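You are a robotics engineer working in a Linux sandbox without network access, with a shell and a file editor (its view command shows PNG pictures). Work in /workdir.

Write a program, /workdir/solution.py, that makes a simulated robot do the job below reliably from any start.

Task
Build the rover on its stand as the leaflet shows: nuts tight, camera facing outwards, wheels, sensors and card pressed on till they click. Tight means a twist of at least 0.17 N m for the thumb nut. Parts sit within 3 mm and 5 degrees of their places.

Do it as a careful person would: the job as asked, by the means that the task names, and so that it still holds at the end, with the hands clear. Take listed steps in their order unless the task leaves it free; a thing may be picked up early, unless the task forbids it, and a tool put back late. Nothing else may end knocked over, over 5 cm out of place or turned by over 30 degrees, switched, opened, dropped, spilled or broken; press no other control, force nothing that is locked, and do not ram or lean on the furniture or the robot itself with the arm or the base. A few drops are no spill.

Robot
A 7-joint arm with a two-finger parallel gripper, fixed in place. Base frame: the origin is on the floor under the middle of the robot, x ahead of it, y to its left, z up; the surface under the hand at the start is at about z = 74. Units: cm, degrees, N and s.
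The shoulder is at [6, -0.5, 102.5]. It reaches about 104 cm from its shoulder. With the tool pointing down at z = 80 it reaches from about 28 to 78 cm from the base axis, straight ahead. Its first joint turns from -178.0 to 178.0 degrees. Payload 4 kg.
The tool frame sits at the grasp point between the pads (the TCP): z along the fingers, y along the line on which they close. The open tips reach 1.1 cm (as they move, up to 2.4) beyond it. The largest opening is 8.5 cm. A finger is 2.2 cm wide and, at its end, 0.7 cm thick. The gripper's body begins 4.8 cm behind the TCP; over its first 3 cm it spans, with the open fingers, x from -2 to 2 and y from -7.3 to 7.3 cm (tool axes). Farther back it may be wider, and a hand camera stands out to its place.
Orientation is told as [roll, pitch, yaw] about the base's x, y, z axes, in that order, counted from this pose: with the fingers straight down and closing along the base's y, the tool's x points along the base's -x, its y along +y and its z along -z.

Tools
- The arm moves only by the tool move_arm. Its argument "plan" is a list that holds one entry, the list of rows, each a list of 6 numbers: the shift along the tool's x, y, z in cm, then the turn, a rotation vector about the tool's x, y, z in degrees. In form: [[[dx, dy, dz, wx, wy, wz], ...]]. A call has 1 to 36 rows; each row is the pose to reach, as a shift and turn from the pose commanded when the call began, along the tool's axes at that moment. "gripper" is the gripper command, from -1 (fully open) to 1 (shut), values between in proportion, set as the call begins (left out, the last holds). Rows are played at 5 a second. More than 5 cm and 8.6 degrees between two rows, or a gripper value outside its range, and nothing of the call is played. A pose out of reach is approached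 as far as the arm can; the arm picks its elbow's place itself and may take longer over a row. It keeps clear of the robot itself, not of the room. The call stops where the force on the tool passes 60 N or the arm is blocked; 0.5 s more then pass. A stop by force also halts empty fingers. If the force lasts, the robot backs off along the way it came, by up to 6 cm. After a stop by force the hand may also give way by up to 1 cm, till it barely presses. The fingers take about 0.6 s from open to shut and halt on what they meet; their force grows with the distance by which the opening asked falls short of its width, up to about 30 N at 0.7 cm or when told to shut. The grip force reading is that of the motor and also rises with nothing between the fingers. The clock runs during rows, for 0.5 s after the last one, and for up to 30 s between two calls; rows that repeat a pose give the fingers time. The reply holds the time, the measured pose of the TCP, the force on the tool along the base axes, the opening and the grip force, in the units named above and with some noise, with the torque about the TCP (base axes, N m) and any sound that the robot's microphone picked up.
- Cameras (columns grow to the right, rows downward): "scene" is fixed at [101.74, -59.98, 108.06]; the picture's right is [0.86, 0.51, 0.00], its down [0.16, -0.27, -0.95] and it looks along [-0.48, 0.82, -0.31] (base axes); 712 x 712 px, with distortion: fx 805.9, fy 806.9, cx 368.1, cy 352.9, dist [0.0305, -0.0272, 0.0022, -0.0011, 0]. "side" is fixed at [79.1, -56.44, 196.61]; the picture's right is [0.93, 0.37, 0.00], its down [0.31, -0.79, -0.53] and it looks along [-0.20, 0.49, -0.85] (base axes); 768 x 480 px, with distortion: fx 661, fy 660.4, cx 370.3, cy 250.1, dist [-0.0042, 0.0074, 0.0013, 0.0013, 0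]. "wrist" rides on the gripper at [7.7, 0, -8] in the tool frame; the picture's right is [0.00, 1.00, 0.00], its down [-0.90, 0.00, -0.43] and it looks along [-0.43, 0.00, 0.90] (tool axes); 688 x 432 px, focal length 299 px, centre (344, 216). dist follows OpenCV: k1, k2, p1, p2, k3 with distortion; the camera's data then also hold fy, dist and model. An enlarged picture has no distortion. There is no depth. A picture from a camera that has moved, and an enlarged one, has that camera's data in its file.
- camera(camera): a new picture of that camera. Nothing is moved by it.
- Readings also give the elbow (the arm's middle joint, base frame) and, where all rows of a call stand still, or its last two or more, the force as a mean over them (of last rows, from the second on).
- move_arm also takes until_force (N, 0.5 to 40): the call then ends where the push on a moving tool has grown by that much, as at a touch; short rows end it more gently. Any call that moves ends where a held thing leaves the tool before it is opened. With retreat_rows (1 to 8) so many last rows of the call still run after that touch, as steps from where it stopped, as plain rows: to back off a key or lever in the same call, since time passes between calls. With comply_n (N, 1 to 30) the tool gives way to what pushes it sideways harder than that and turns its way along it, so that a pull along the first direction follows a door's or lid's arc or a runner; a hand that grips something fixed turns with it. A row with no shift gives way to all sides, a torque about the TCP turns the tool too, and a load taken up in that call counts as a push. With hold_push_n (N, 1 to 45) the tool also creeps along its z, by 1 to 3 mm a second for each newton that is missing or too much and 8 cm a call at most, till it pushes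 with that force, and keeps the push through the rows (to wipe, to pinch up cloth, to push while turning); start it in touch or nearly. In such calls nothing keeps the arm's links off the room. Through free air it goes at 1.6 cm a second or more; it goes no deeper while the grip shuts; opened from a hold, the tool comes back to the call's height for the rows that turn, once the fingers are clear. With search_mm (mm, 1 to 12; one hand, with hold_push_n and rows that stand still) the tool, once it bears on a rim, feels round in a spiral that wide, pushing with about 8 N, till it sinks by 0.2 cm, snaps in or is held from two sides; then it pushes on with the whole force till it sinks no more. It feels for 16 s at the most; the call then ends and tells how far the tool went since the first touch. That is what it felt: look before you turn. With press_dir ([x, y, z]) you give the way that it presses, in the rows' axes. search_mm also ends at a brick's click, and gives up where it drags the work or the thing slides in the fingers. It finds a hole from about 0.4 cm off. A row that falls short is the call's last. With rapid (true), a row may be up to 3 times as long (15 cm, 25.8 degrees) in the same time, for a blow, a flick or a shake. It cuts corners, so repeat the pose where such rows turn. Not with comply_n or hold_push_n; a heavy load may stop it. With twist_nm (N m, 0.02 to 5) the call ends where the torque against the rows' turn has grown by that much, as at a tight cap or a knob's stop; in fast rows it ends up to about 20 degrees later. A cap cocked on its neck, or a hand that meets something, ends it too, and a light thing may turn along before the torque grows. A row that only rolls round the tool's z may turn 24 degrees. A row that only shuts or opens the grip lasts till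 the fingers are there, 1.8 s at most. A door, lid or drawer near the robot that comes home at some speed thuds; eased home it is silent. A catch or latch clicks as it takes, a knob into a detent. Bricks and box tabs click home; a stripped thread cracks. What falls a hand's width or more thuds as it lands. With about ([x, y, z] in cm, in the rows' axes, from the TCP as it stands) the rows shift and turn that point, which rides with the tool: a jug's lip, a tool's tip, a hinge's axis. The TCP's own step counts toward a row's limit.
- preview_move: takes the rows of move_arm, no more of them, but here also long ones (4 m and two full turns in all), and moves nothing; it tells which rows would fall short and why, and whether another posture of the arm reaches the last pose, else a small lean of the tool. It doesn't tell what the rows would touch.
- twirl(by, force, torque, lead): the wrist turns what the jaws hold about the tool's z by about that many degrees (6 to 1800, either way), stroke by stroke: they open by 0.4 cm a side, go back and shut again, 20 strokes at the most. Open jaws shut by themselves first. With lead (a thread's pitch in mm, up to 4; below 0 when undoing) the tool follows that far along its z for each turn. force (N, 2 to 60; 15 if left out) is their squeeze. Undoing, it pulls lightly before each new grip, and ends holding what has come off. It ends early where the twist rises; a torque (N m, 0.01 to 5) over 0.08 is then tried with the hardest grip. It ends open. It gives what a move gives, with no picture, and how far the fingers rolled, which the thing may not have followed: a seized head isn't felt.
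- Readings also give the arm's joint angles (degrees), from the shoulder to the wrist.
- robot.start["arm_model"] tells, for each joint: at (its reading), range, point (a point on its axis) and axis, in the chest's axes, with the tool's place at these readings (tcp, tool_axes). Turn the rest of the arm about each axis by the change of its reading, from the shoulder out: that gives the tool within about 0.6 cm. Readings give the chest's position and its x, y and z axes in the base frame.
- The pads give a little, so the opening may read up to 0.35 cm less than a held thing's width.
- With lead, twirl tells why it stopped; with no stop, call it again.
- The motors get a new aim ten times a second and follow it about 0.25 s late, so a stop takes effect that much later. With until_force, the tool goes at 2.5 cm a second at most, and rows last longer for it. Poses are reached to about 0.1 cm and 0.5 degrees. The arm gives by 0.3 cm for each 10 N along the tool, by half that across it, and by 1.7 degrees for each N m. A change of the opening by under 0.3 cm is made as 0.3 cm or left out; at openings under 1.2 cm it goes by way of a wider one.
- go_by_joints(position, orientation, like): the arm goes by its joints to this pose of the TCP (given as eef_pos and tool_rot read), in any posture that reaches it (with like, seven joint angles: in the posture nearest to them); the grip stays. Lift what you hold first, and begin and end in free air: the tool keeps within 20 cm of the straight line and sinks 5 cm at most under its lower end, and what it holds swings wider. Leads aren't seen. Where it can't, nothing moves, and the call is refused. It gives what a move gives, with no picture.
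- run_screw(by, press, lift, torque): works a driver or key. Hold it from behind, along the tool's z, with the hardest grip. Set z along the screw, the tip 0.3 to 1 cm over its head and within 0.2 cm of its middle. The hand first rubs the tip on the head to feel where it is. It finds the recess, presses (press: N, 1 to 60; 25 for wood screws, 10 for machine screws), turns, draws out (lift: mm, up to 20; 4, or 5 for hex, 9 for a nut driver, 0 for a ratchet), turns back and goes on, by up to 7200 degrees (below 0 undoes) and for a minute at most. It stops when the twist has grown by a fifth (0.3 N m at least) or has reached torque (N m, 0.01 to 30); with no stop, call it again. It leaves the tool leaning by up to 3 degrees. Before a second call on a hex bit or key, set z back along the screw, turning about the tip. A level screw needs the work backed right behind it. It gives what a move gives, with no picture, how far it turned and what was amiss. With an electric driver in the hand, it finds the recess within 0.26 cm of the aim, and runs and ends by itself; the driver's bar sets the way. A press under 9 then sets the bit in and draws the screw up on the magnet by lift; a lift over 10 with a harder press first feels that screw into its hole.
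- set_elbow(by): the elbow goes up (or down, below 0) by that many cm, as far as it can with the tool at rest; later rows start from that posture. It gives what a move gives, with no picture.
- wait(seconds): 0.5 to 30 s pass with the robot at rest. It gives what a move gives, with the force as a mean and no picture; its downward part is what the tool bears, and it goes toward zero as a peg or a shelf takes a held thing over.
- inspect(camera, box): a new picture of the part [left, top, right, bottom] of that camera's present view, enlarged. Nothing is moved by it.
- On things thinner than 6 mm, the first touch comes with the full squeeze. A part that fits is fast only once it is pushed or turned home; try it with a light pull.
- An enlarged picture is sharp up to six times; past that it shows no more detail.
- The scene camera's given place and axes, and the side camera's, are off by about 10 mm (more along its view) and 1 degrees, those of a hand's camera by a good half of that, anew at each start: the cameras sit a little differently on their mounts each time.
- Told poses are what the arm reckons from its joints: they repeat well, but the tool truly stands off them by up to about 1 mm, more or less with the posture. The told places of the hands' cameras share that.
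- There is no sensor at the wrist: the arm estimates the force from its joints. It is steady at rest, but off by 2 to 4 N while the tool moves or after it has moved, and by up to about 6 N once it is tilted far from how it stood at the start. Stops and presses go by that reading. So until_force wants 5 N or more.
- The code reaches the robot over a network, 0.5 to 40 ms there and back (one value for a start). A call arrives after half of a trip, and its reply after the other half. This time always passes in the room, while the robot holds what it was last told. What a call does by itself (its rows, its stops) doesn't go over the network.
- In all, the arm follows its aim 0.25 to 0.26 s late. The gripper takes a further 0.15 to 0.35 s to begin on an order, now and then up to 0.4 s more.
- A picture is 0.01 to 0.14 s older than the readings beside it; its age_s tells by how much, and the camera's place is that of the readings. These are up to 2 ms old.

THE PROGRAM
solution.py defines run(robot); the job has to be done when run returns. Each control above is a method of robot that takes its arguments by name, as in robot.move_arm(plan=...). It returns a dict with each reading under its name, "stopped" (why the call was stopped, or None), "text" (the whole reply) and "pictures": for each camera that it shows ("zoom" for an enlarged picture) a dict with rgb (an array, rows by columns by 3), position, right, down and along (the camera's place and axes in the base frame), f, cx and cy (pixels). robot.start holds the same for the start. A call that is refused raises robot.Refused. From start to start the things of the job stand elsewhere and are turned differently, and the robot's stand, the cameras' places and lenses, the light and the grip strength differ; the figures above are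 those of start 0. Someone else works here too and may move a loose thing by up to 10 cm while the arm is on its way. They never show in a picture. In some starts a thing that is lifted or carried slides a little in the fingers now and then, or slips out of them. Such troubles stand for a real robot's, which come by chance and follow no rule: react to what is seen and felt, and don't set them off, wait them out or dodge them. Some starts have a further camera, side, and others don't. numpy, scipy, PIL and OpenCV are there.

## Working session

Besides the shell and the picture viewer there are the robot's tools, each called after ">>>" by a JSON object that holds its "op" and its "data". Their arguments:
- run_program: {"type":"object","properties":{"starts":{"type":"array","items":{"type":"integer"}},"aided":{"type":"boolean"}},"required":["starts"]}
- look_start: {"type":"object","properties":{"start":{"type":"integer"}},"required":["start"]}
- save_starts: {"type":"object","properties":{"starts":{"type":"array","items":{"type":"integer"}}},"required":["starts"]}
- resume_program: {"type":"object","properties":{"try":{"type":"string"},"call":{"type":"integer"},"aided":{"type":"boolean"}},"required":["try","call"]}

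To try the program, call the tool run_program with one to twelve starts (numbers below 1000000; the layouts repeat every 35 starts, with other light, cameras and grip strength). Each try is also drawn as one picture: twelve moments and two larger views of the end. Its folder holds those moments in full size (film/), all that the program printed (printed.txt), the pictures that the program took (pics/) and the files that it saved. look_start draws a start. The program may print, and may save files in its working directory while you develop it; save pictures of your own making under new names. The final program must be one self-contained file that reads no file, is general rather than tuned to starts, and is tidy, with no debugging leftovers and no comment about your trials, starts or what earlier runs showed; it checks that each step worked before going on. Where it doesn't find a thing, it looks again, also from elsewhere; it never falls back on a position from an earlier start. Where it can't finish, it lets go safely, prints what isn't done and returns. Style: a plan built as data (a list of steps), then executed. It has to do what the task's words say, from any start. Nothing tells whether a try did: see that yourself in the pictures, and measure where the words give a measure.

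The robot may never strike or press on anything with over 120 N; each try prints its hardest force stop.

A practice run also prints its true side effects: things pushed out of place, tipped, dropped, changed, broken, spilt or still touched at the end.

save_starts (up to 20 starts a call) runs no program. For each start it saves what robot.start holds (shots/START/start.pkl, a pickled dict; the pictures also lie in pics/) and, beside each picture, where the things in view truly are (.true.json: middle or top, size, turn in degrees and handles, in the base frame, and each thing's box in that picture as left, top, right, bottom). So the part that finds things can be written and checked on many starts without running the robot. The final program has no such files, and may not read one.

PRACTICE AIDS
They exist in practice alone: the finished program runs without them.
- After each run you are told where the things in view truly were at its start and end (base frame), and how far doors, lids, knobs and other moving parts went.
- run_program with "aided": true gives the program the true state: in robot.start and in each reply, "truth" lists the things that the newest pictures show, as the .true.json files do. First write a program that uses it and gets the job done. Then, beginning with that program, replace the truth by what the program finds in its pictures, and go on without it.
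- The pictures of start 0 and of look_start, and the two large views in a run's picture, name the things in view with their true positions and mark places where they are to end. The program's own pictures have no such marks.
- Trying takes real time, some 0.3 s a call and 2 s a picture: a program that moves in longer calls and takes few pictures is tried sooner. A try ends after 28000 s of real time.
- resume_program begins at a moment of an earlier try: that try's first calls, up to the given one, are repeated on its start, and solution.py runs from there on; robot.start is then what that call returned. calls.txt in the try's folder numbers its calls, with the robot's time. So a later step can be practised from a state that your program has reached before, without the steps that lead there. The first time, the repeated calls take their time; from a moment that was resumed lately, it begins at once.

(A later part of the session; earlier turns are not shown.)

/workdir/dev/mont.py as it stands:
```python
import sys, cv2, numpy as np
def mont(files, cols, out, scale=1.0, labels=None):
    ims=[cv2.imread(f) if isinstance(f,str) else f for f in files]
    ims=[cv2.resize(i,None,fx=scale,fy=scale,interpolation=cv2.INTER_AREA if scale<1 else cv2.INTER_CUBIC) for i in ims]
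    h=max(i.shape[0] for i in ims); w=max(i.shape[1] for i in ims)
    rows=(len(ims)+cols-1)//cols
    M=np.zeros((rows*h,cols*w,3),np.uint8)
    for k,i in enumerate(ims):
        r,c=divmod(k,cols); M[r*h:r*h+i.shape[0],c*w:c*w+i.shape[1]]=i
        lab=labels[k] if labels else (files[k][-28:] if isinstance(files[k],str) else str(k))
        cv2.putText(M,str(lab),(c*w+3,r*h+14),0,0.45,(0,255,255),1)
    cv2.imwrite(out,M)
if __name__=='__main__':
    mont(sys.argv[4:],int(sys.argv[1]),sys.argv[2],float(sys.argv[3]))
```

```bash
cd /workdir; cat src/70_steps.py; cat dev/tail_log.py dev/tail_a.py dev/build.sh dev/lg.sh dev/mv.sh
```

```text
# ---------------------------------------------------------------- fitting the parts

NUT_STROKE = 90  # a wider one would take the fingers against the camera's socket
NUT_TORQUES = 0.33, 0.25  # N m: over the 0.17 asked for, as the reading is rough; the second if the pads slip
NUT_PITCH = 1  # mm
PUSHES = 12, 20, 28, 38  # N
GIVE = 0.075  # cm by which the arm may yield for each newton
ASIDES = np.vstack([(0, 0), circle(0.1)[[0, 12, 4, 16, 8, 20]], circle(0.21)[::3]])


@dataclass
class Step:
    title: str
    action: str  # the method of Fitter that takes the part home
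    kind: Kind
    base: Kind  # the part in whose frame the seats are told
    seats: list  # poses that are all right
    stroke: float  # how far before its seat the part enters
    way: tuple = (0, 0, -1)  # the direction in which it goes home, in the base's frame
    steepest: float = STEEPEST

    def has_entered(self, thing, seat, way):
        offset = thing.middle - carry(seat, thing.shape.middle)
        return (-0.3 < -offset @ way < self.stroke and norm(offset - way * (way @ offset)) < 0.35
                and apart(nearest(self.kind.alike(thing.pose), seat), seat)[1] < 12)


class Fitter(Handler):
    """Carries out the steps of the plan."""

    def seats(self, step):
        return [self.all(step.base)[0].pose @ seat for seat in step.seats]

    def in_the_way(self, thing):
        """Whether the loose part lies where the rover would hinder the hand from taking it."""
        rover = Thing(ROVER, self.all(STAND)[0].pose)
        distance = rover.distance(thing.cloud * (1, 1, 0) + (self.level + 4) * Z).min()
        if thing.fitted or thing.kind is CHASSIS or not thing.kind.grips or distance > 10:
            return False
        now, then = (self.strains(thing.kind, thing.kind.alike(thing.pose), cloud).min()
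                     for cloud in (rover.cloud[:0], rover.cloud))
        return distance < 1 or then > now + 1.5

    def make_room(self):
        for _ in range(20):
            things = [thing for thing in self.things if self.in_the_way(thing)]
            if not things:
                return
            self.set_aside(min(things, key=self.least_strain))

    def loose(self, kind):
        return [thing for thing in self.all(kind) if not thing.fitted]

    def fetch(self, step):
        """Takes up a loose part for the step, the nearest to the stand first, in a grip that suits its seat."""
        stand = self.all(STAND)[0]
        for _ in range(8):
            if not self.loose(step.kind):
                raise Trouble(f"no {step.kind.name} was found")
            thing = min(self.loose(step.kind),
                        key=lambda thing: stand.distance(thing.middle[None] * (1, 1, 0) + self.level * Z)[0])
            if self.take(thing, self.strains(step.kind, self.seats(step), self.cloud(thing), step.steepest).min(0)):
                return
        raise Trouble(f"the {step.kind.name} could not be taken up")

    def regrasp(self, step, way):
        """Takes hold of a part that has been left on its way into the seat, if there is one; gives that seat."""
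        for thing, seat in itertools.product(self.loose(step.kind), self.seats(step)):
            if step.has_entered(thing, seat, way) and self.examine(thing) and step.has_entered(thing, seat, way):
                likes = step.kind.alike(thing.pose)
                strains = self.strains(step.kind, likes, self.cloud(thing), step.steepest)
                like, grip = np.unravel_index(strains.argmin(), strains.shape)
                if np.isfinite(strains.min()):
                    thing.pose = likes[like]
                    self.grasp(thing, step.kind.grips[grip], [])
                    return nearest(step.kind.alike(seat), thing.pose)
        return None

    def line_up(self, step, way):
        """Brings the held part to just before a seat; gives that seat as it is seen from there."""
        base, cloud = self.all(step.base)[0], self.cloud()
        strains = [self.strain(seat @ inverse(self.in_hand), self.grip, cloud) for seat in self.seats(step)]
        if np.isinf(min(strains)):
            raise Trouble(f"the {step.kind.name} sits badly in the fingers")
        seat, grasp = step.seats[int(np.argmin(strains))], self.in_hand
        self.travel(shift(*-way * (step.stroke + 1.4)) @ base.pose @ seat @ inverse(self.in_hand))
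        if not self.check_grasp():
            raise Trouble(f"the {step.kind.name} can't be made out in the fingers")
        if np.greater(apart(inverse(grasp), inverse(self.in_hand)), (0.3, 3)).any():
            return self.line_up(step, way)
        seen, score = refitted([self.look(base.cloud, 0.5, [base])], base, SEATED, None)
        if score < 0.2 or apart(seen, base.pose)[0] > 0.35:
            seen = base.pose
        before = shift(*-way * (step.stroke + 0.25)) @ seen @ seat @ inverse(self.in_hand)
        self.move(before, 0.3, until_force=10)
        self.arm.trim(before, 0.06, way)
        return seen @ seat

    def shortfall(self, home, way):
        return (home[:3, 3] - self.arm.pose[:3, 3]) @ way

    def enter(self, home, way, depth):
        """Moves the part on till it touches. While that is over depth before home, it tries a little to each side."""
        arm, centred = self.arm, home @ self.in_hand
        for index, aside in enumerate(ASIDES):
            aside = carry(turn(swing(Z, way)), (*aside, 0))
            goal = nudged(centred, np.r_[aside, way * (0, 0.8, -0.8)[index % 3]]) @ inverse(self.in_hand)
            if index:
                short = self.shortfall(home, way)
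                arm.follow([shift(*-way * 0.4) @ arm.aim]
                           + [shift(*-way * (short + back)) @ goal for back in (0.55, 0.55, 0.4, 0.25)])
            arm.push(shift(*way * 0.1) @ goal, 0.15, 6)
            self.check_hold()
            if self.shortfall(home, way) < depth:
                return True
        return False

    def lay(self, step, home, way):
        return self.enter(home, way, 0.25)

    def press(self, step, home, way):
        """Pushes harder and harder till the part clicks."""
        arm, clicks = self.arm, self.arm.clicks
        if not self.enter(home, way, step.stroke - 0.3):
            return False
        for force in PUSHES:
            if arm.clicks == clicks:
                depth = self.shortfall(home, way) + 0.1 + GIVE * force
                arm.push(shift(*way * depth) @ arm.aim, max(0.12, depth / 19), force)
                self.check_hold()
        return arm.clicks > clicks or self.shortfall(home, way) < 0.15

    def screw(self, step, home, way):
        """Starts the nut on its thread, spins it down in quick strokes and tightens it."""
        arm, seat, half = self.arm, home @ self.in_hand, NUT_STROKE // 2
        if not self.enter(home, way, step.stroke - 0.05):
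            return False
        height = self.shortfall(home, way)
        yaw = step_between(seat, nearest(self.seats(step), seat))[5]
        angles = [*np.linspace(0, yaw + half, int(abs(yaw + half) / 7) + 2), *(yaw + np.arange(half, -half, -7))]
        arm.follow([shift(z=height - 0.08) @ seat @ turn(Z * angle) @ inverse(self.in_hand) for angle in angles],
                   twist_nm=0.4)
        self.let_go()
        start = nearest([seat @ turn(Z * (yaw + half)) @ grip.tool for grip in NUT.grips if grip.tool[2, 2] < -0.999],
                        turn(Z * (yaw + half)) @ home)
        self.move(start, 1)
        rolls = np.linspace(-NUT_STROKE, NUT_STROKE, 9).clip(0)
        strokes = int(np.clip(height, 0, 0.53) * 3600 / (NUT_PITCH * NUT_STROKE))
        for sense, opening in [(1, self.width - 0.8), (-1, self.width + 0.8)] * strokes:
            if not arm.follow([arm.aim @ turn(Z * sense * roll) for roll in rolls], opening, twist_nm=0.4):
                break
        arm.grip(self.width + 0.9)
        for torque in NUT_TORQUES:
            for _ in range(14):
                self.move(start, 1)
                if arm.call("twirl", by=NUT_STROKE, force=20, torque=torque, lead=NUT_PITCH)["stopped"]:
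                    break
            if "rose to the torque" in str(arm.reply["stopped"]):
                return True
        raise Trouble("the nut does not get tight")

    def verify(self, thing, seat):
        """Looks whether the part sits in its seat; in doubt, from other sides too."""
        thing.pose, views = seat, []
        self.move(shift(z=0.6 * thing.shape.radius) @ self.arm.aim, 2, settle=1)
        for twist in (None, 60, -60):
            if twist is not None:
                self.travel(self.viewpoint(thing.middle, 6 + thing.shape.radius, twist, 15))
            views.append(self.look(thing.cloud, 1, [thing]))
            pose, score = refitted(views, thing)
            distance, angle = apart(*(at @ shift(*thing.shape.middle) for at in (pose, seat)))
            thing.fitted = score > 0.2 and distance < 0.3 and angle < 5
            if thing.fitted:
                break
        thing.pose = pose
        return thing.fitted

    def do(self, step):
        way = self.all(step.base)[0].pose[:3, :3] @ step.way
        seat = self.regrasp(step, way)
        if seat is None:
            self.fetch(step)
            seat = self.line_up(step, way)
        thing, clicks = self.held, self.arm.clicks
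        for tries_left in (2, 1, 0):
            home = seat @ inverse(self.in_hand)
            if getattr(self, step.action)(step, home, way):
                break
            self.move(shift(*-way * (step.stroke + 1.4 - self.shortfall(home, way))) @ self.arm.aim, 0.4)
            if not tries_left:
                raise Trouble(f"the {step.kind.name} does not go home")
            seat = self.line_up(step, way)
        if self.held:
            self.let_go()
        self.lift_off(thing)
        if not self.verify(thing, seat):
            if step.action != "press" or self.arm.clicks == clicks:
                raise Trouble(f"the {step.kind.name} does not sit in its place")
            print(f"{step.title}: it has clicked, but can't be made out there")
            thing.pose, thing.fitted = seat, True

    def recover(self):
        """Empties the hand and looks for what has gone missing."""
        spot = self.arm.pose[:3, 3] * (1, 1, 0) + self.level * Z
        self.empty_hand()
        if any(thing.fitted for thing in self.things):
            self.seek(spot)

    def persist(self, title, work, *arguments):
        """Tries the work a few times; tells whether it was done."""
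        for attempt in range(6):
            try:
                if attempt or self.held:
                    self.recover()
                work(*arguments)
                return True
            except Trouble as trouble:
                print(f"{title}: {trouble}")
        return False

    def withdraw(self):
        """Takes the empty hand up and away, and looks whether the rover still sits on its stand."""
        self.travel(self.viewpoint(self.all(STAND)[0].middle + 8 * Z, 16))
        self.arm.grip(FULL_OPENING)
        view = self.look(self.all(STAND)[0].middle[None] + 6 * Z, 11)
        for thing in self.things:
            if thing.fitted and in_sight(view, thing, self.others(thing)) > 0.5:
                pose, score = refitted([view], thing)
                if score < 0.2 or apart(pose, thing.pose)[0] > 0.5:
                    print(f"The {thing.kind.name} may have left its place.")


CORNERS = list(itertools.product(BOTH, BOTH))
PLAN = [
    Step("chassis on the stand's pins", "lay", CHASSIS, STAND, CHASSIS.alike(shift(z=2.98)), 0.65),
    Step("battery in its bay", "lay", BATTERY, CHASSIS, BATTERY.alike(shift(z=0.4) @ turn(Z * 90)), 1.2),
    *(Step("motor in its pocket", "lay", MOTOR, CHASSIS,
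           [shift(end * POST_X, side * 4.04, 0.4) @ turn(Z * side * 90)], 1.3) for end, side in CORNERS),
    *(Step("clamp over its post", "lay", CLAMP, CHASSIS,
           CLAMP.alike(shift(end * POST_X, 0, 2.2) @ turn(Z * 90)), 3.8) for end in BOTH),
    *(Step("spacer over its post", "lay", SPACER, CHASSIS,
           SPACER.alike(shift(end * POST_X, 0, 3.4)), 3.0) for end in BOTH),
    Step("deck over the posts", "lay", DECK, CHASSIS, [shift(z=5.2) @ spin for spin in spins(2)], 1.2),
    *(Step("thumb nut tight on its post", "screw", NUT, DECK,
           [shift(end * POST_X, 0, 0.4) @ spin for spin in spins(2)], 0.8, steepest=5) for end in BOTH),
    Step("camera in its socket, facing outwards", "press", CAMERA, DECK, [shift(CAMERA_X, 0, 0.45)], 1.15),
    Step("card in its slot", "press", CARD, DECK,
         CARD.alike(shift(0, SLOT_Y, 2.5) @ turn(Z * 90) @ turn(Y * 90) @ shift(z=-0.54)), 0.9),
    Step("lidar in its socket", "press", LIDAR, DECK, LIDAR.alike(shift(z=0.44)), 1.15),
    *(Step("wheel on its shaft", "press", WHEEL, CHASSIS,
           WHEEL.alike(shift(end * POST_X, side * 5.5, 1.5) @ turn(X * side * -90)), 1.1, (0, -side, 0))
      for end, side in CORNERS),
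]


def run(robot):
    fitter, to_do = Fitter(Arm(robot)), list(PLAN)
    if fitter.persist("finding the parts", fitter.survey):
        fitter.persist("making room round the stand", fitter.make_room)
        while to_do and fitter.persist(to_do[0].title, fitter.do, to_do[0]):
            to_do.pop(0)
        fitter.persist("taking the hand away", fitter.withdraw)
    print("Not done: " + "; ".join(step.title for step in to_do) if to_do else "The rover is built.")

# ======== development only
import pickle, time, traceback
PICS=[]
def _overlay(view,items,col=(0,255,0)):
    im=view.rgb[...,::-1].copy()
    for shape,pose in items:
        e=view.edges_of(shape,pose,1500)
        if not len(e): continue
        for p in view.outline(e,pose)[0]: cv2.circle(im,(int(p[0]*16),int(p[1]*16)),8,col,-1,cv2.LINE_AA,4)
    return im
_look=Arm.look
def _look2(self,*a,**k):
    v=_look(self,*a,**k); v.index=len(PICS)
    PICS.append(dict(f=v.focal,centre=v.centre,tool=v.tool,mount=v.mount,cast=v.cast,opening=self.opening,clock=self.reply['clock']))
    return v
Arm.look=_look2
np.set_printoptions(precision=3,suppress=True,linewidth=200,legacy='1.25')
FITS=[]
_refitted=refitted
def refitted(views,thing,usual=LYING,unusual=FREE):
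    pose,score=_refitted(views,thing,usual,unusual)
    who=[f.name for f in traceback.extract_stack()[:-1] if f.name!='measure'][-1]
    FITS.append(dict(who=who,pics=[v.index for v in views],kind=thing.kind.name,before=thing.pose.copy(),after=pose,score=score,things=[(t.kind.name,t.pose.copy()) for t in BENCH.things if t is not thing]))
    if who!='review' or score<0.25:
        print(f'  [{len(FITS)-1}] {who} {thing.kind.name} p{views[-1].index} {score:.2f}',step_between(thing.pose@shift(*thing.shape.middle),pose@shift(*thing.shape.middle)).round(2))
        cv2.imwrite(f'fit{len(FITS)-1:03d}.jpg',_overlay(views[-1],[(thing.shape,pose)]))
    return pose,score
CALLS=open('moves.txt','w')
_call=Arm.call
def _call2(self,control,aim=None,**a):
    r=_call(self,control,aim,**a)
    who=[f.name for f in traceback.extract_stack()[:-1] if f.name not in('follow','line','move')][-1]
    r={k:v for k,v in r.items() if not k.startswith("stopped ")}
    print(r['clock'],who,control,{k:(len(v[0]) if k=='plan' else np.round(v,2).tolist()) for k,v in a.items()},'err',step_between(self.aim if aim is None else aim,self.pose).round(2),'F',r['contact_force'],'w',r['grip_width'],r['finger_force'],'j',np.round(r['joint angles']).astype(int).tolist(),
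          {k:v for k,v in r.items() if v and k not in ('text','clock','eef_pos','tool_rot','contact_force','ft_torque','grip_width','finger_force','joint angles','elbow','chest position','chest axes','pictures','mean force',"joints allow a turn about the tool's z of",'truth')},file=CALLS,flush=True)
    return r
Arm.call=_call2
def dump(b):
    pickle.dump(dict(pics=PICS,fits=FITS,things=[(t.kind.name,t.pose,t.fitted) for t in b.things],level=b.level,table=b.table and b.table.corners,mount=b.arm.mount,cast=b.arm.cast,bias=b.arm.bias),open('log.pkl','wb'))
STATES={}
def save_state(b,name):
    a=b.arm
    STATES[name]=dict(clock=a.reply['clock'],arm={k:copy.deepcopy(v) for k,v in vars(a).items() if k not in('robot','reply','whole_picture')},pic={k:a.whole_picture[k] for k in('f','cx','cy')},size=a.whole_picture['rgb'].shape,
        things=[(t.kind.name,t.pose.copy(),t.fitted) for t in b.things],held=b.things.index(b.held) if b.held else None,table=b.table.corners[:4,:2],
        bench={k:copy.deepcopy(v) for k,v in vars(b).items() if k not in('arm','things','held','table','grip','phantoms')},grip=b.grip and vars(b.grip))
    pickle.dump(STATES,open('states.pkl','wb'))
def load_state(robot,S):
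    a=Arm.__new__(Arm); vars(a).update(S['arm']); a.robot,a.reply=robot,robot.start; a.whole_picture=dict(S['pic'],rgb=np.zeros(S['size'],np.uint8))
    b=Fitter(a); vars(b).update(S['bench']); K={k.name:k for k in KINDS+[LEAFLET]}
    b.things=[Thing(K[n],p,f) for n,p,f in S['things']]; b.held=None if S['held'] is None else b.things[S['held']]; b.grip=S['grip'] and Grip(**S['grip']); b.table=Shape(500).prism(S['table'],-500,500,TABLE)
    return b
def extra(r):
    return [l[:100] for l in r['text'].split('\n') if not l.startswith(('clock','eef','tool_','contact_','ft_','grip_','finger_','joint','elbow','chest','mean'))]
def _wrap(name):
    f=getattr(Fitter,name)
    def g(self,step,home,way):
        c=self.arm.clicks; r=f(self,step,home,way)
        print('   ',name,r,'short',round(self.shortfall(home,way),2),'clicks',self.arm.clicks-c,'t',self.arm.reply['clock'],'lean',round(angle_between(home[:3,2],-Z)))
        return r
    setattr(Fitter,name,g)
for _n in ('lay','press','screw'): _wrap(_n)
def _trace(name,tell=lambda self,r,*a:''):
    f=getattr(Fitter,name)
    def g(self,*a,**k):
        t=time.process_time(); r=f(self,*a,**k)
        print('  ',name,*[x.kind.name for x in a if isinstance(x,Thing)],tell(self,r,*a),'t',self.arm.reply['clock'],'cpu',round(time.process_time()-t,1),'p',len(PICS)-1)
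        return r
    setattr(Fitter,name,g)
for _n in ('seek','add_tumbled'): _trace(_n,lambda s,r,*a:[k.name for k in s.missing()])
for _n in ('study','put_down','set_aside'): _trace(_n)
_trace('makeshift',lambda s,r,*a:r is not None)
_push=Arm.push
def _push2(self,goal,pace,force):
    _push(self,goal,pace,force); print('     push',force,step_between(goal,self.pose)[:3].round(2),self.reply.get('heard') or '')
Arm.push=_push2
import builtins
LOG=open('log.txt','w')
def print(*a,file=None,**k):
    builtins.print(*a,file=file or LOG,flush=True)
    if file is None and not str(a[0]).startswith(' '): builtins.print(*[str(x)[-400:] for x in a])
import resource
_persist=Fitter.persist
def _persist2(self,title,work,*a):
    i=next((i for i,s in enumerate(ALL_STEPS) if a and s is a[0]),None)
    print(' ==',i,title,self.arm.reply['clock'])
    r=_persist(self,title,work,*a)
    if work.__name__=='survey':
        print(' ',step_between(TOLD_MOUNT,self.arm.mount),round(self.level,3),' '.join(f'{t.kind.name[:3]}{getattr(t,"score",0):.2f}' for t in self.things))
    if r and self.table: save_state(self,{'survey':-1,'make_room':0,'withdraw':99}[work.__name__] if i is None else i+1)
    dump(self)
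    return r
Fitter.persist=_persist2
_recover=Fitter.recover
def _recover2(self):
    if self.table: save_state(self,f't{int(self.arm.reply["clock"])}'); print('   recover',self.arm.reply['clock']); dump(self)
    _recover(self)
Fitter.recover=_recover2
ALL_STEPS=PLAN
def run(robot):
    global BENCH
    t=time.time()
    b=BENCH=load_state(robot,STATE) if 'STATE' in globals() else Fitter(Arm(robot))
    try:
        ok=FROM>=-1 or b.persist('survey',b.survey)
        if ok and FROM<0: b.persist('room',b.make_room)
        if ok and b.missing() and not b.held and FROM>=0: b.recover()
        done=ok and all(b.persist(step.title,b.do,step) for step in PLAN[max(0,FROM):TO])
        if ok: b.persist('withdraw',b.withdraw)
        print('ALL DONE' if done else 'FAILED','real',round(time.time()-t),'cpu',round(time.process_time()),'MB',resource.getrusage(0).ru_maxrss//1024)
    except Exception: print(traceback.format_exc())
    dump(b)
#!/bin/bash
cd /workdir; cat src/*.py "$@" > solution.py; python -m py_compile solution.py && wc -l solution.py
#!/bin/bash
# lg.sh RUN FROMPATTERN LINES
sed 's/  */ /g; s/-0\. /0 /g; s/ 0\. / 0 /g; s/the commanded pose is now the measured one//' /workdir/runs/$1/log.txt | awk -v p="$2" '$0~p{f=1} f' | head -${3:-40} | cut -c1-${4:-150}
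#!/bin/bash
# mv.sh RUN FROM TO  (clock range)
awk -v a=$2 -v b=$3 '$1>=a && $1<=b' /workdir/runs/$1/moves.txt | sed "s/move_arm //; s/  */ /g; s/'//g; s/ {}\$//; s/the force on the tool changed by as much as was asked; the commanded pose now lies on the rows line, as far along as the tool got/FORCE/" | if [ -z "$4" ]; then sed 's/ j \[[^]]*\]//'; else cat; fi | cut -c1-330
```

```bash
cd /workdir; ls runs | tail -12; cat dev/why.py dev/lib.py dev/fm.py dev/pm.py; nproc
```

```text
022_start99
025_start46
026_start1004
026_start112
026_start113
026_start114
026_start115
026_start116
026_start118
026_start119
026_start120
026_start121
from lib import *
L=load(sys.argv[1]); ims=[]
for i in sys.argv[2:]:
    f=L['fits'][int(i)]; p=L['pics'][f['pics'][-1]]; v=view_of(p); k=KIND[f['kind']]
    if f['who']=='check_grasp': v.tool=np.eye(4); v.screens=[(v.screens[0][0],np.eye(4))]
    else: v.screens+=[(KIND[n].shape,q) for n,q in f['things'] if n in KIND and shown(v,Thing(KIND[n],q))]
    print(i,f['who'],f['kind'],edge_score(v,k.shape,f['after']),colour_score(v,k.shape,f['after']))
    ims+=[overlay(v,[(k.shape,f['after'])]),painted(v)]
mont(ims,2 if len(ims)<=4 else 4,'/tmp/a.png',1 if len(ims)<=4 else .6)
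import glob,sys,pickle,json,time
sys.path.insert(0,'/workdir/dev')
for _f in sorted(glob.glob('/workdir/src/*.py')):
    exec(compile(open(_f).read(),_f,'exec'),globals())
from mont import mont
np.set_printoptions(precision=3,suppress=True,linewidth=160)
def overlay(view,items,k=1.0,col=(0,255,0)):
    im=cv2.resize(view.rgb[...,::-1],None,fx=k,fy=k,interpolation=cv2.INTER_CUBIC)
    for shape,pose in items:
        e=view.edges_of(shape,pose,3000)
        if not len(e): continue
        px,n=view.outline(e,pose); px=(px+.5)*k-.5
        for p in px: cv2.circle(im,(int(p[0]*16),int(p[1]*16)),10,col,-1,cv2.LINE_AA,4)
    return im
def ortho(view,pose,z,xr,yr,k=50):
    xs=np.arange(xr[0],xr[1],1/k); ys=np.arange(yr[1],yr[0],-1/k)
    P=np.stack([*np.meshgrid(xs,ys),np.full((len(ys),len(xs)),z)],-1)
    px=view.project(carry(pose,P)).astype(np.float32)
    im=cv2.remap(view.rgb[...,::-1].copy(),px[...,0],px[...,1],cv2.INTER_CUBIC); o=im.copy()
    for x in range(int(np.ceil(xr[0])),int(xr[1])+1):
        u=int(round((x-xr[0])*k)); cv2.line(o,(u,0),(u,len(ys)),(0,255,0),1); cv2.putText(o,str(x),(u+2,len(ys)-3),0,.4,(0,0,255)); cv2.putText(im,str(x),(u+2,len(ys)-3),0,.4,(0,0,255))
    for y in range(int(np.ceil(yr[0])),int(yr[1])+1):
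        u=int(round((yr[1]-y)*k)); cv2.line(o,(0,u),(len(xs),u),(0,255,0),1); cv2.putText(o,str(y),(2,u-2),0,.4,(0,0,255)); cv2.putText(im,str(y),(2,u-2),0,.4,(0,0,255))
    return cv2.addWeighted(im,.75,o,.25,0)
def truth_poses(n,when=None):
    """name -> list of poses from the truth of layout n"""
    t=json.load(open(f'/workdir/shots/{n%35}/pics/000_wrist.true.json'))['things']; out={}
    for th in t:
        nm={'rover chassis':'chassis','gear motor':'motor','battery pack':'battery','motor clamp':'clamp','deck spacer':'spacer','rover deck':'deck','rover wheel':'wheel','thumb nut':'nut'}[th['name']]
        out.setdefault(nm,[]).append(shift(*th['centre'][:2],74)@turn(Z*th['yaw']))
    return out
def painted(v):
    cols={TABLE:(90,140,90),DARK:(40,40,40),WOOD:(60,110,160),PALE:(255,255,255),BLUE:(255,0,0),RED:(0,0,255),ORANGE:(0,128,255),YELLOW:(0,255,255),GREEN:(0,255,0)}
    im=np.zeros_like(v.rgb); im[:]=(200,0,200)
    for c,b in cols.items(): im[v.colours[c]>0]=b
    return im
def load(run):
    f=sorted(glob.glob(f'/workdir/runs/{run}/log.pkl'))[-1]; L=pickle.load(open(f,'rb'))
    fs=sorted((x for x in glob.glob(f[:-7]+'pics/*.png') if '/000_' not in x),key=lambda x:int(x.split('/')[-1].split('_')[0]))
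    for p,x in zip(L['pics'],fs): p['file']=x
    return L
def rgb_of(p):
    return cv2.imdecode(p['png'],1) if 'png' in p else cv2.imread(p['file'])[...,::-1].copy()
def view_of(p,mount=None):
    cam=p['tool']@TOLD_MOUNT
    v=View(dict(rgb=rgb_of(p),f=p['f'],cx=p['centre'][0]+.5,cy=p['centre'][1]+.5,position=cam[:3,3],right=cam[:3,0],down=cam[:3,1],along=cam[:3,2]),p['mount'] if mount is None else mount,p['cast'])
    v.screens.append((hand_shape(round(p['opening'],1),False),v.tool)); return v
KIND={k.name:k for k in KINDS}
class FakeRobot:
    start=pickle.load(open('/workdir/shots/0/start.pkl','rb'))
def bench_of(L,things=None):
    b=Fitter(Arm(FakeRobot)); b.level=L['level']; b.table=Shape(500).prism(L['table'][:4,:2],-500,500,TABLE); b.arm.mount=L['mount']; b.arm.cast=L['cast']
    KIND['leaflet']=LEAFLET
    b.things=[Thing(KIND[t[0]],*t[1:]) for t in (things or L['things'])]; return b
import sys,glob; sys.path.insert(0,'/workdir/dev')
from mont import mont
d=sorted(glob.glob(f'/workdir/runs/{sys.argv[1]}'))[-1]; ids=sys.argv[2:]
cols=2 if len(ids)<=4 else 3 if len(ids)<=9 else 4
mont([f'{d}/fit{int(i):03d}.jpg' for i in ids],cols,'/tmp/a.png',{2:1,3:.8,4:.62}[cols],labels=ids)
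from lib import *
L=load(sys.argv[1]); ids=[int(i) for i in sys.argv[2:]]
cols=2 if len(ids)<=4 else 3 if len(ids)<=9 else 4
mont([rgb_of(L['pics'][i])[...,::-1] for i in ids],cols,'/tmp/a.png',{2:1.25,3:.8,4:.62}[cols],labels=[f"{i} t={L['pics'][i]['clock']}" for i in ids])
2
```

```bash
cd /workdir; python dev/why.py 026_start114 150 162; bash dev/lg.sh 026_start114 "== 13 camera" 70
```

```text
150 grasp camera 0.003018086456008007 0.0
162 check_grasp camera 0.5556171552881882 0.40515987121932817
 == 13 camera in its socket, facing outwards 1071.0
 [149] examine camera p111 0.62 [ 0.03 -0.01 0 0 0 1.76]
 [150] grasp camera p112 0.31 [0 0 0 0 0 0.]
camera in its socket, facing outwards: the camera is not where it was
 recover 1078.1
 seek [] t 1078.1 cpu 0.0 p 112
 [155] review camera p113 0.00 [-0.01 -0.13 0 0 0 -5.85]
 seek [] t 1081.3 cpu 0.0 p 113
 [160] examine camera p115 0.52 [-0.05 -0.09 0 0. 0 -0.24]
 [161] grasp camera p116 0.51 [-0.07 -0.09 0 0 0 0.03]
 [162] check_grasp camera p117 0.22 [ 0.1 0 0. 0 0.05 0.3 ]
 [163] check_grasp camera p117 0.24 [ 0.41 -0.01 -0.27 0 1.22 -0.33]
 [164] check_grasp camera p117 0.26 [ 0.22 0 -0.28 0.17 -5.01 0.22]
 [165] check_grasp camera p117 0.26 [ -0.41 -0.01 0.07 0.3 -12.45 0.27]
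 [166] check_grasp camera p117 0.23 [ 0.42 -0.03 -0.88 0.44 1.19 0.23]
 [167] check_grasp camera p117 0.23 [ 1.11 -0.03 -0.72 0.4 21.21 0.33]
 [168] check_grasp camera p117 0.12 [ 1.01 0.03 -1.09 -1.33 33.15 -1.86]
 [169] check_grasp camera p117 0.23 [ 0.98 -0.06 -0.36 -0.45 11.19 -0.2 ]
 [170] check_grasp camera p117 0.14 [ 0.72 0.04 -0.57 0.96 1.11 0.45]
 [171] check_grasp camera p117 0.23 [ 0.09 -0.03 -0.03 0.39 -18.87 2.45]
 [172] check_grasp camera p117 0.24 [ 1. -0.01 -0.87 -0.01 1.25 -0.41]
 [173] check_grasp camera p117 0.28 [ 0.82 0.02 -0.88 -0.12 -5.36 -0.21]
 [174] check_grasp camera p117 0.26 [ 0.19 -0.01 -0.53 0.3 -12.39 0.32]
 [175] check_grasp camera p117 0.26 [-0.3 -0.01 -0.02 0.24 7.41 0.4 ]
 [176] check_grasp camera p117 0.24 [ 0.49 -0.01 -0.1 0.09 21.26 -0.43]
 [177] check_grasp camera p117 0.12 [ 1.58 -0.24 -2.35 -0.75 -15.13 2.79]
 [178] check_grasp camera p117 0.10 [ 1.07 0 -1.56 -2.02 -7.77 -1.92]
 [179] check_grasp camera p117 0.24 [ 0.41 0.01 -0.6 0.24 18.74 0.53]
 [180] check_grasp camera p117 0.11 [ 0.22 -0.25 -0.39 -1.02 -4.6 1.88]
camera in its socket, facing outwards: the camera can't be made out in the fingers
 recover 1104.4
 [181] check_grasp camera p118 0.25 [ 0.07 0 0 -0.01 0.03 0.64]
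 [182] check_grasp camera p118 0.27 [ 0.12 -0.03 -0.16 -0.06 -3.27 2.09]
 [183] check_grasp camera p118 0.23 [ 0.18 -0.07 -0.35 0.31 -1.09 0.54]
 [184] check_grasp camera p118 0.26 [ -0.19 -0.04 -0.2 0.24 -10.65 1.6 ]
 [185] check_grasp camera p118 0.28 [ 0.2 -0.02 -0.85 -0.26 -3.31 0.74]
 [186] check_grasp camera p118 0.27 [ 0.81 -0.03 -0.59 -0.42 16.74 2.08]
 [187] check_grasp camera p118 0.08 [ 0.19 0.02 -0.29 -0.59 19.6 -2.02]
 [188] check_grasp camera p118 0.12 [-0.16 0 0.24 -0.27 -4.09 -4.23]
 [189] check_grasp camera p118 0.16 [ 0.35 0.02 -0.06 0.1 -0.64 -6.33]
 [190] check_grasp camera p118 0.23 [ 0.75 -0.11 -1.04 -1.63 -32.77 1.34]
 [191] check_grasp camera p118 0.27 [ 0.72 -0.03 -0.75 -0.07 -3.2 2.15]
 [192] check_grasp camera p118 0.23 [ 0.63 0.02 -0.77 0.74 0.49 1.23]
 [193] check_grasp camera p118 0.27 [ 0.01 -0.03 -0.67 0.29 -23.11 2.13]
 [194] check_grasp camera p118 0.29 [-0.46 0.03 -0.14 -0.05 -2.3 -3.35]
 [195] check_grasp camera p118 0.27 [ 0.21 -0.03 0.01 -0.43 16.74 2.07]
 [196] check_grasp camera p118 0.06 [ 1. -0.29 -1.6 -0.69 -4.18 10.58]
 [197] check_grasp camera p118 0.04 [ 0.49 0.12 -0.5 1.03 -5.07 4.36]
 [198] check_grasp camera p118 0.24 [ 0.26 0 -0.6 0.15 13.39 0.62]
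 [199] check_grasp camera p118 0.04 [-0.98 0.18 1.12 0.41 -9.56 4.81]
 push 5 [0.05 0.02 1.07] 
 put_down t 1122.2 cpu 0.9 p 118
 seek [] t 1122.2 cpu 0.0 p 118
 [201] examine camera p120 0.61 [ 0.02 -0.04 0 0 0 1.16]
 [202] grasp camera p121 0.55 [-0.03 -0.03 0 0. 0 0.01]
 [203] check_grasp camera p122 0.58 [-0.07 0 0 -0.01 -0.03 0.07]
 [204] line_up deck p123 0.61 [-0.01 0.05 -0.01 0 0 0.47]
 push 6 [0.06 0.1 0.24] 
 push 12 [-0.01 0.04 1.14] 
 push 20 [0.01 0.01 1.69] 
 push 28 [ 0 0 2.16] snap
 press True short -0.04 clicks 1 t 1155.4 lean 0
 [205] verify camera p124 0.75 [ 0.03 0.04 0 0. 0 0.33]
 == 14 card in its slot 1159.5
 [211] examine card p126 0.80 [-0.01 0.02 0 0. 0 -0.04]
 [212] grasp card p127 0.72 [ 0.03 0.01 0.07 -0.58 -0.18 0.07]
 [213] check_grasp card p128 0.56 [-0.03 0 0. -0.03 -0.1 0.23]
 [214] line_up deck p129 0.67 [-0.04 0.06 -0.03 0 0 0.54]
 push 6 [ 0.03 -0.02 0.48] 
 push 12 [-0.02 0.03 0.93] snap
```

View /tmp/a.png

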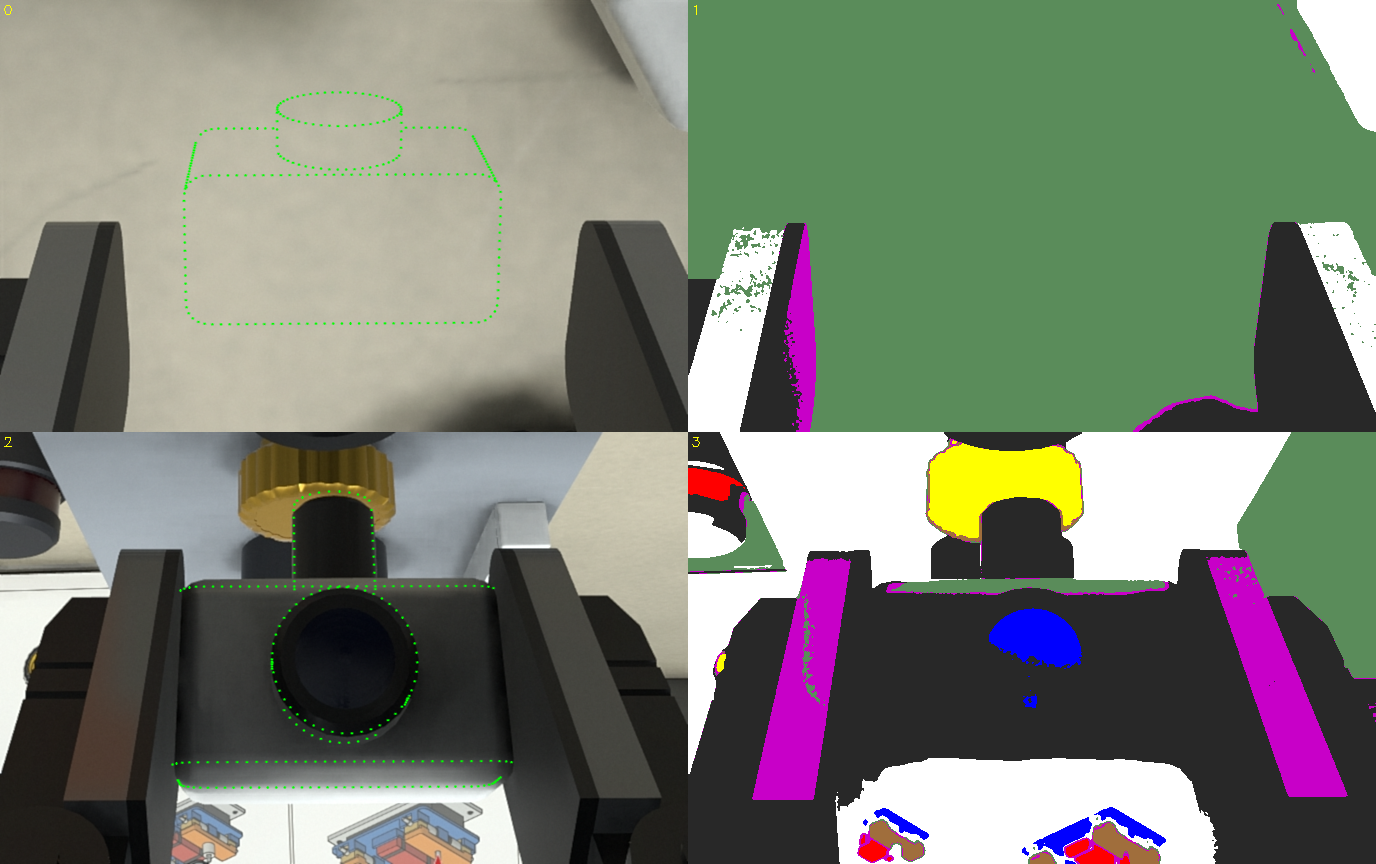

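```bash
cd /workdir; bash dev/lg.sh 026_start115 "slipped out" 400 | grep -v "push 6" | awk '/wheel/{f=1} f' | head -90
```

```text
(no output)
```

```bash
cd /workdir; grep -n -v "^ " runs/026_start115/log.txt; bash dev/lg.sh 026_start115 "== 1[6-9] wheel" 400 | grep -v "push 6" | grep -v "check_grasp" | head -80
```

```text
210:wheel on its shaft: the arm did not arrive: stopped in row 19: the held thing left the tool; the commanded pose is now the measured one
329:wheel on its shaft: the wheel does not go home
391:wheel on its shaft: the wheel does not go home
453:wheel on its shaft: the wheel does not go home
515:wheel on its shaft: the wheel does not go home
567:wheel on its shaft: the wheel does not go home
581:The thumb nut may have left its place.
584:The camera may have left its place.
585:FAILED real 5095 cpu 105 MB 264
 == 16 wheel on its shaft 1170.1
 [176] examine wheel p134 0.72 [-0.01 0 0 0 0 0. ]
 [177] grasp wheel p135 0.66 [-0.03 -0.01 0 0 0 0 ]
 [179] line_up chassis p137 0.46 [ 0 0.03 0.04 0 0 0 ]
 push 12 [ 0.71 -0.78 0.08] 
 press True short -0.1 clicks 1 t 1198.8 lean 45
 [180] verify wheel p138 0.62 [-0.14 0.02 0 0. 0 -0.51]
 == 17 wheel on its shaft 1203.8
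 [184] examine wheel p140 0.71 [-0.01 0 0 0 0 0 ]
 [185] grasp wheel p141 0.63 [-0.02 -0.03 0 0 0 0 ]
 [187] line_up chassis p143 0.43 [ 0.06 0 0.04 0 0 -0.06]
 press True short 0.01 clicks 1 t 1234.6 lean 45
 [188] verify wheel p144 0.64 [-0.05 0 0. 0 0. -0.14]
 == 18 wheel on its shaft 1239.3
 [190] examine wheel p146 0.73 [-0.01 0 0 0 0 0 ]
 [191] grasp wheel p147 0.69 [0 -0.01 0 0 0 0 ]
 [193] line_up chassis p149 0.00 [0. 0 0. 0 0. 0.]
 press True short -0.06 clicks 1 t 1267.8 lean 47
 [194] verify wheel p150 0.66 [-0.04 0.1 0 0 0 -0.49]
 == 19 wheel on its shaft 1272.7
 [196] examine wheel p152 0.70 [0 -0.01 0 0 0 0 ]
 [197] grasp wheel p153 0.65 [ 0.02 0 0 0 0 0 ]
wheel on its shaft: the arm did not arrive: stopped in row 19: the held thing left the tool; 
 recover 1296.3
 seek [] t 1304.8 cpu 0.6 p 154
 [199] examine wheel p156 0.56 [ 0 0. 0 0 0 0.]
 [200] grasp wheel p157 0.44 [ 0.02 -0.03 0 0. 0 0 ]
 push 5 [ 0.02 -0.04 0.01] 
 put_down t 1341.9 cpu 0.2 p 158
 [203] examine wheel p160 0.42 [ 0 0. 0 0. 0 0.02]
 [204] grasp wheel p161 0.41 [ 0 0.01 0 0.01 -0.01 -0.05]
 [224] line_up chassis p163 0.44 [ 0.06 -0.04 0.01 0 0 -0.02]
 press False short 0.94 clicks 0 t 1412.0 lean 15
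 [245] line_up chassis p166 0.28 [ 0.09 0.03 0 0. 0 -0.09]
 press False short 1.19 clicks 0 t 1466.3 lean 15
 [265] line_up chassis p168 0.16 [ 0.04 0.07 0 0 0 -0.06]
 press False short 1.12 clicks 0 t 1520.3 lean 15
wheel on its shaft: the wheel does not go home
 recover 1521.6
 push 5 [-0.01 0.03 0.43] 
 put_down t 1530.6 cpu 0.3 p 169
 seek [] t 1530.6 cpu 0.0 p 169
 [268] examine wheel p171 0.53 [ 0 0.01 0 0 0 -0.5 ]
 [269] grasp wheel p172 0.57 [0 0.01 0 0. 0.01 0.26]
 [271] line_up chassis p174 0.48 [ 0.05 0.05 0 0. 0 -0.04]
 press False short 0.89 clicks 0 t 1600.2 lean 15
 [273] line_up chassis p176 0.45 [ 0.04 0.04 0 0. 0 -0.03]
 press False short 0.94 clicks 0 t 1652.7 lean 15
 [275] line_up chassis p178 0.48 [ 0.05 0.04 0 0. 0 -0.04]
 press False short 0.9 clicks 0 t 1705.8 lean 15
wheel on its shaft: the wheel does not go home
 recover 1707.1
 push 5 [0.02 0.03 0.01] 
 put_down t 1716.1 cpu 0.4 p 179
 seek [] t 1716.1 cpu 0.0 p 179
 [278] examine wheel p181 0.53 [ 0 0.01 0 0 0 -0.59]
 [279] grasp wheel p182 0.57 [0 0 0 0 0.01 0.04]
 [281] line_up chassis p184 0.48 [ 0.03 0.03 0 0. 0 -0.04]
 press False short 0.84 clicks 0 t 1785.5 lean 15
 [283] line_up chassis p186 0.48 [ 0.04 0.04 0 0. 0 -0.04]
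 press False short 0.9 clicks 0 t 1841.1 lean 15
 [285] line_up chassis p188 0.46 [ 0.04 0.03 0 0. 0 -0.03]
 press False short 0.88 clicks 0 t 1895.0 lean 15
wheel on its shaft: the wheel does not go home
 recover 1896.5
 push 5 [ 0.03 -0.05 0.1 ] 
 put_down t 1905.3 cpu 0.4 p 189
 seek [] t 1905.3 cpu 0.0 p 189
 [288] examine wheel p191 0.54 [-0.01 0.01 0 0 0 -0.96]
 [289] grasp wheel p192 0.56 [-0.01 -0.02 0 0 0.01 -0.13]
 [291] line_up chassis p194 0.46 [ 0.04 0.04 0 0. 0 -0.04]
 press False short 0.88 clicks 0 t 1973.7 lean 15
 [293] line_up chassis p196 0.48 [ 0.04 0.03 0 0. 0 -0.04]
 press False short 0.86 clicks 0 t 2026.5 lean 15
 [295] line_up chassis p198 0.47 [ 0.04 0.04 0 0. 0 -0.04]
 press False short 0.88 clicks 0 t 2081.1 lean 15
wheel on its shaft: the wheel does not go home
 recover 2082.7
 push 5 [ 0.04 -0.07 0.09] 
 put_down t 2091.6 cpu 0.4 p 199
```

```bash
cd /workdir; python dev/pm.py 026_start115 152 156 157 160 161 162 171 172 173
```

```text
(no output)
```

View /tmp/a.png

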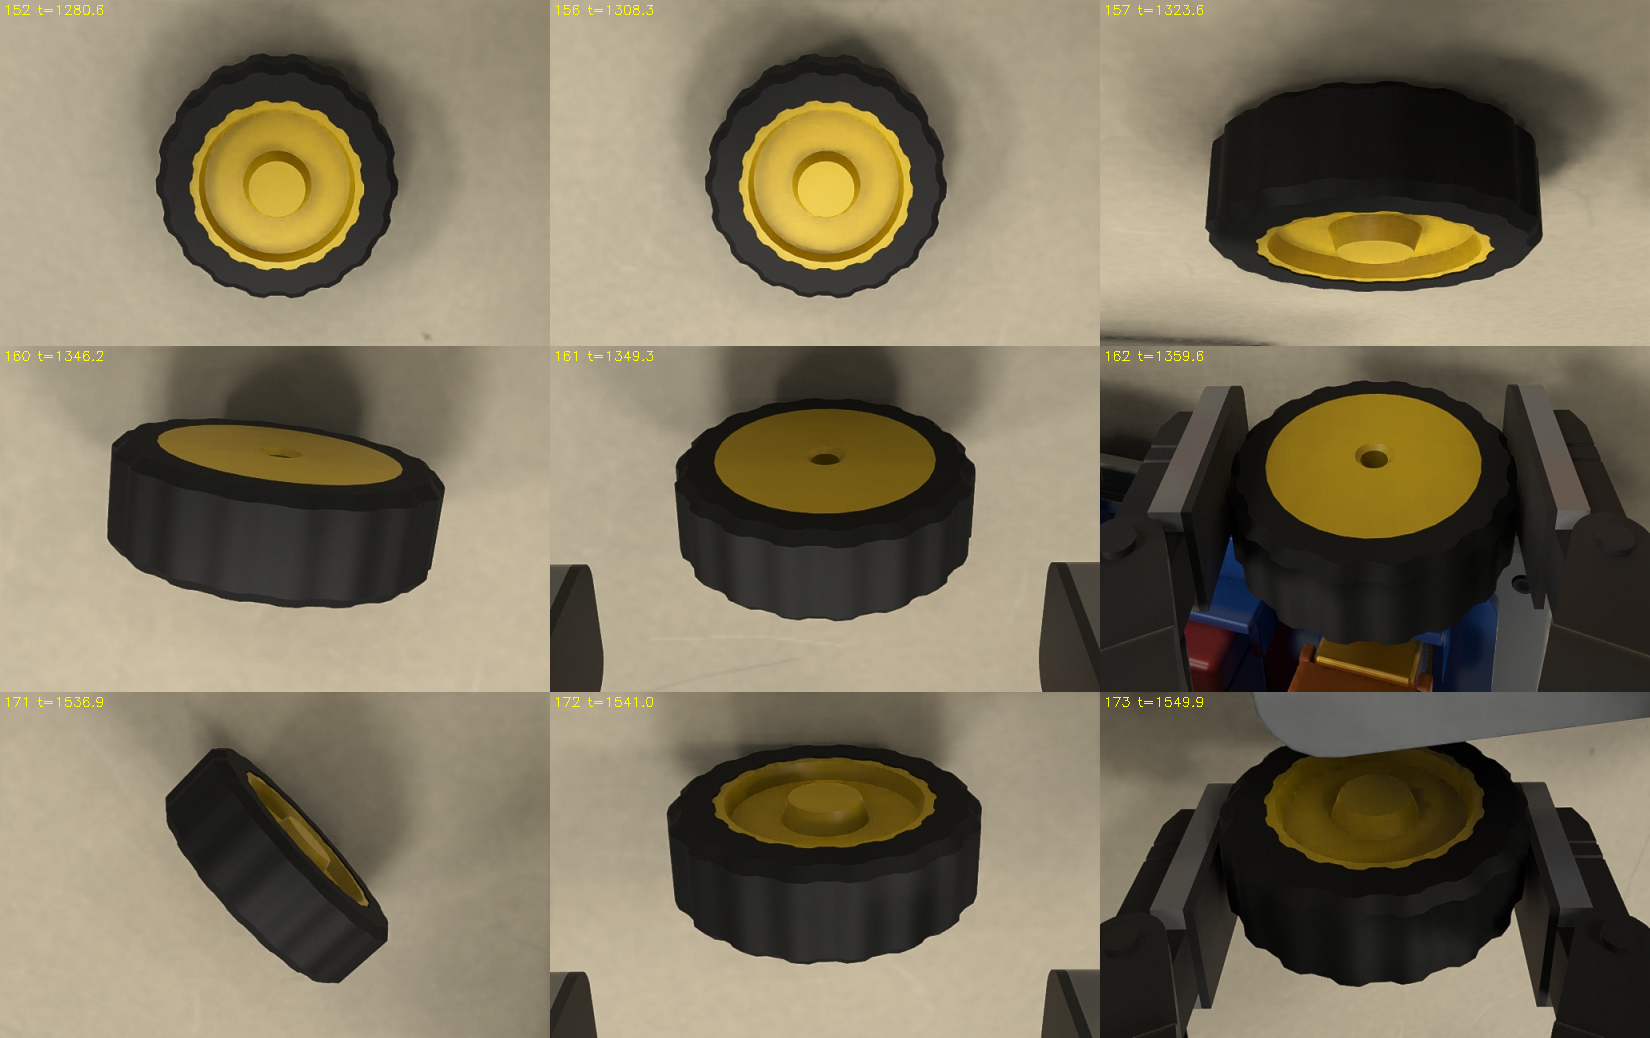

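```bash
cd /workdir; grep -n -v "^ " runs/026_start119/log.txt; bash dev/lg.sh 026_start119 "==" 75 230 | grep -v "push 6"
```

```text
83:motor in its pocket: the motor could not be taken up
118:motor in its pocket: the motor could not be taken up
153:motor in its pocket: the motor could not be taken up
188:motor in its pocket: the motor could not be taken up
223:motor in its pocket: the motor could not be taken up
258:motor in its pocket: the motor could not be taken up
263:FAILED real 1519 cpu 159 MB 265
 == None survey 0.0
 [ 0.007 0.363 -1.363 0.458 -0.1 0.476] 74.038 sta0.60 lea0.45 cha0.47 dec0.70 cla0.70 cla0.68 bat0.54 whe0.61 whe0.57 whe0.57 whe0.56 woo0.65 car0.65 mot0.43 mot0.42 mot0.42 mot0.40 lid0.50 thu0.64 thu0.34 cam0.68 spa0.67 spa0.67
 == None room 51.9
 [5] examine camera p16 0.67 [ 0.08 -0.06 0 0 0 0.59]
 [6] grasp camera p17 0.61 [-0.03 0.01 0 0 0 -0.12]
 [7] check_grasp camera p18 0.51 [-0.01 0 0 0 -0.04 -0.18]
 push 5 [-0.07 0 0 ] 
 put_down t 109.0 cpu 0.5 p 18
 set_aside camera t 109.0 cpu 1.2 p 18
 == 0 chassis on the stand's pins 109.0
 [13] examine chassis p20 0.67 [ 0.02 0 0 0 0 -0.03]
 [14] grasp chassis p21 0.52 [ 0.01 0.01 0 0 0 -0.01]
 [15] check_grasp chassis p22 0.55 [ 0.01 -0.02 0 -0.01 -0.05 -0.05]
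 [16] line_up stand p23 0.75 [-0.02 0.02 0 0 0 0. ]
 lay True short -0.01 clicks 0 t 133.8 lean 0
 [17] verify chassis p24 0.56 [-0.01 -0.02 0 0 0 0.14]
 == 1 battery in its bay 139.6
 [19] examine battery p26 0.72 [0 0 0 0 0 -0.1]
 [20] grasp battery p27 0.61 [-0.03 0.03 0 0 0 0.14]
 [21] check_grasp battery p28 0.64 [0 -0.02 0 -0.02 0 0.25]
 [22] line_up chassis p29 0.49 [ 0.03 0.02 0.02 0 0 -0.01]
 lay True short 0.05 clicks 0 t 160.7 lean 0
 [23] verify battery p30 0.72 [ 0.03 0.08 0 0 0 -0.08]
 == 2 motor in its pocket 164.8
 [27] review thumb nut p31 0.16 [ 0.04 -0.03 0 0 0 0 ]
 study t 182.5 cpu 0.2 p 35
 add_tumbled [] t 182.5 cpu 0.0 p 35
 seek [] t 182.5 cpu 1.9 p 35
 [35] review thumb nut p36 0.17 [-0.11 -0.1 0 0 0 0 ]
 study t 201.5 cpu 0.2 p 40
 add_tumbled [] t 201.5 cpu 0.0 p 40
 seek [] t 201.5 cpu 2.4 p 40
 [43] review thumb nut p41 0.15 [-0.09 -0.05 0 0 0 0 ]
 study t 220.9 cpu 0.2 p 45
 add_tumbled [] t 220.9 cpu 0.0 p 45
 seek [] t 220.9 cpu 2.0 p 45
 [51] review thumb nut p46 0.18 [-0.07 -0.07 0 0 0 0 ]
 study t 240.1 cpu 0.2 p 50
 add_tumbled [] t 240.1 cpu 0.0 p 50
 seek [] t 240.1 cpu 2.2 p 50
 [62] examine motor p52 0.58 [ 0.03 -0.03 0 0 0 0.2 ]
 [63] grasp motor p53 0.56 [-0.01 0.01 0 0. 0 0.13]
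 [64] check_grasp motor p54 0.64 [ 0.02 0 0 -0.01 0.01 0.2 ]
 [65] line_up chassis p55 0.55 [ 0.04 -0.05 0.03 0 0 -0.11]
 lay True short -0.0 clicks 0 t 267.4 lean 0
 [66] verify motor p56 0.55 [-0.01 0.09 0 0. 0 -0.1 ]
 == 3 motor in its pocket 271.3
 [70] review thumb nut p57 0.16 [ 0.02 -0.05 0 0 0 0 ]
 study t 291.1 cpu 0.2 p 61
 add_tumbled [] t 291.1 cpu 0.0 p 61
 seek [] t 291.1 cpu 2.3 p 61
 [77] review thumb nut p62 0.15 [-0.13 -0.04 0 0 0 0 ]
 study t 310.4 cpu 0.1 p 66
 add_tumbled [] t 310.4 cpu 0.0 p 66
 seek [] t 310.4 cpu 1.8 p 66
 [84] review thumb nut p67 0.16 [-0.07 -0.04 0 0 0 0 ]
 study t 329.2 cpu 0.1 p 71
 add_tumbled [] t 329.2 cpu 0.0 p 71
 seek [] t 329.2 cpu 1.8 p 71
 [91] review thumb nut p72 0.16 [-0.1 -0.03 0 0 0 0 ]
 study t 348.1 cpu 0.1 p 76
 add_tumbled [] t 348.1 cpu 0.0 p 76
 seek [] t 348.1 cpu 1.7 p 76
 [98] review thumb nut p77 0.17 [-0.08 -0.03 0 0 0 0 ]
 study t 366.8 cpu 0.2 p 81
 add_tumbled [] t 366.8 cpu 0.0 p 81
 seek [] t 366.8 cpu 1.8 p 81
 [105] review thumb nut p82 0.18 [-0.09 -0.05 0 0 0 0 ]
 study t 385.6 cpu 0.1 p 86
 add_tumbled [] t 385.6 cpu 0.0 p 86
 seek [] t 385.6 cpu 1.8 p 86
 [112] review thumb nut p87 0.16 [-0.1 -0.05 0 0 0 0 ]
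```

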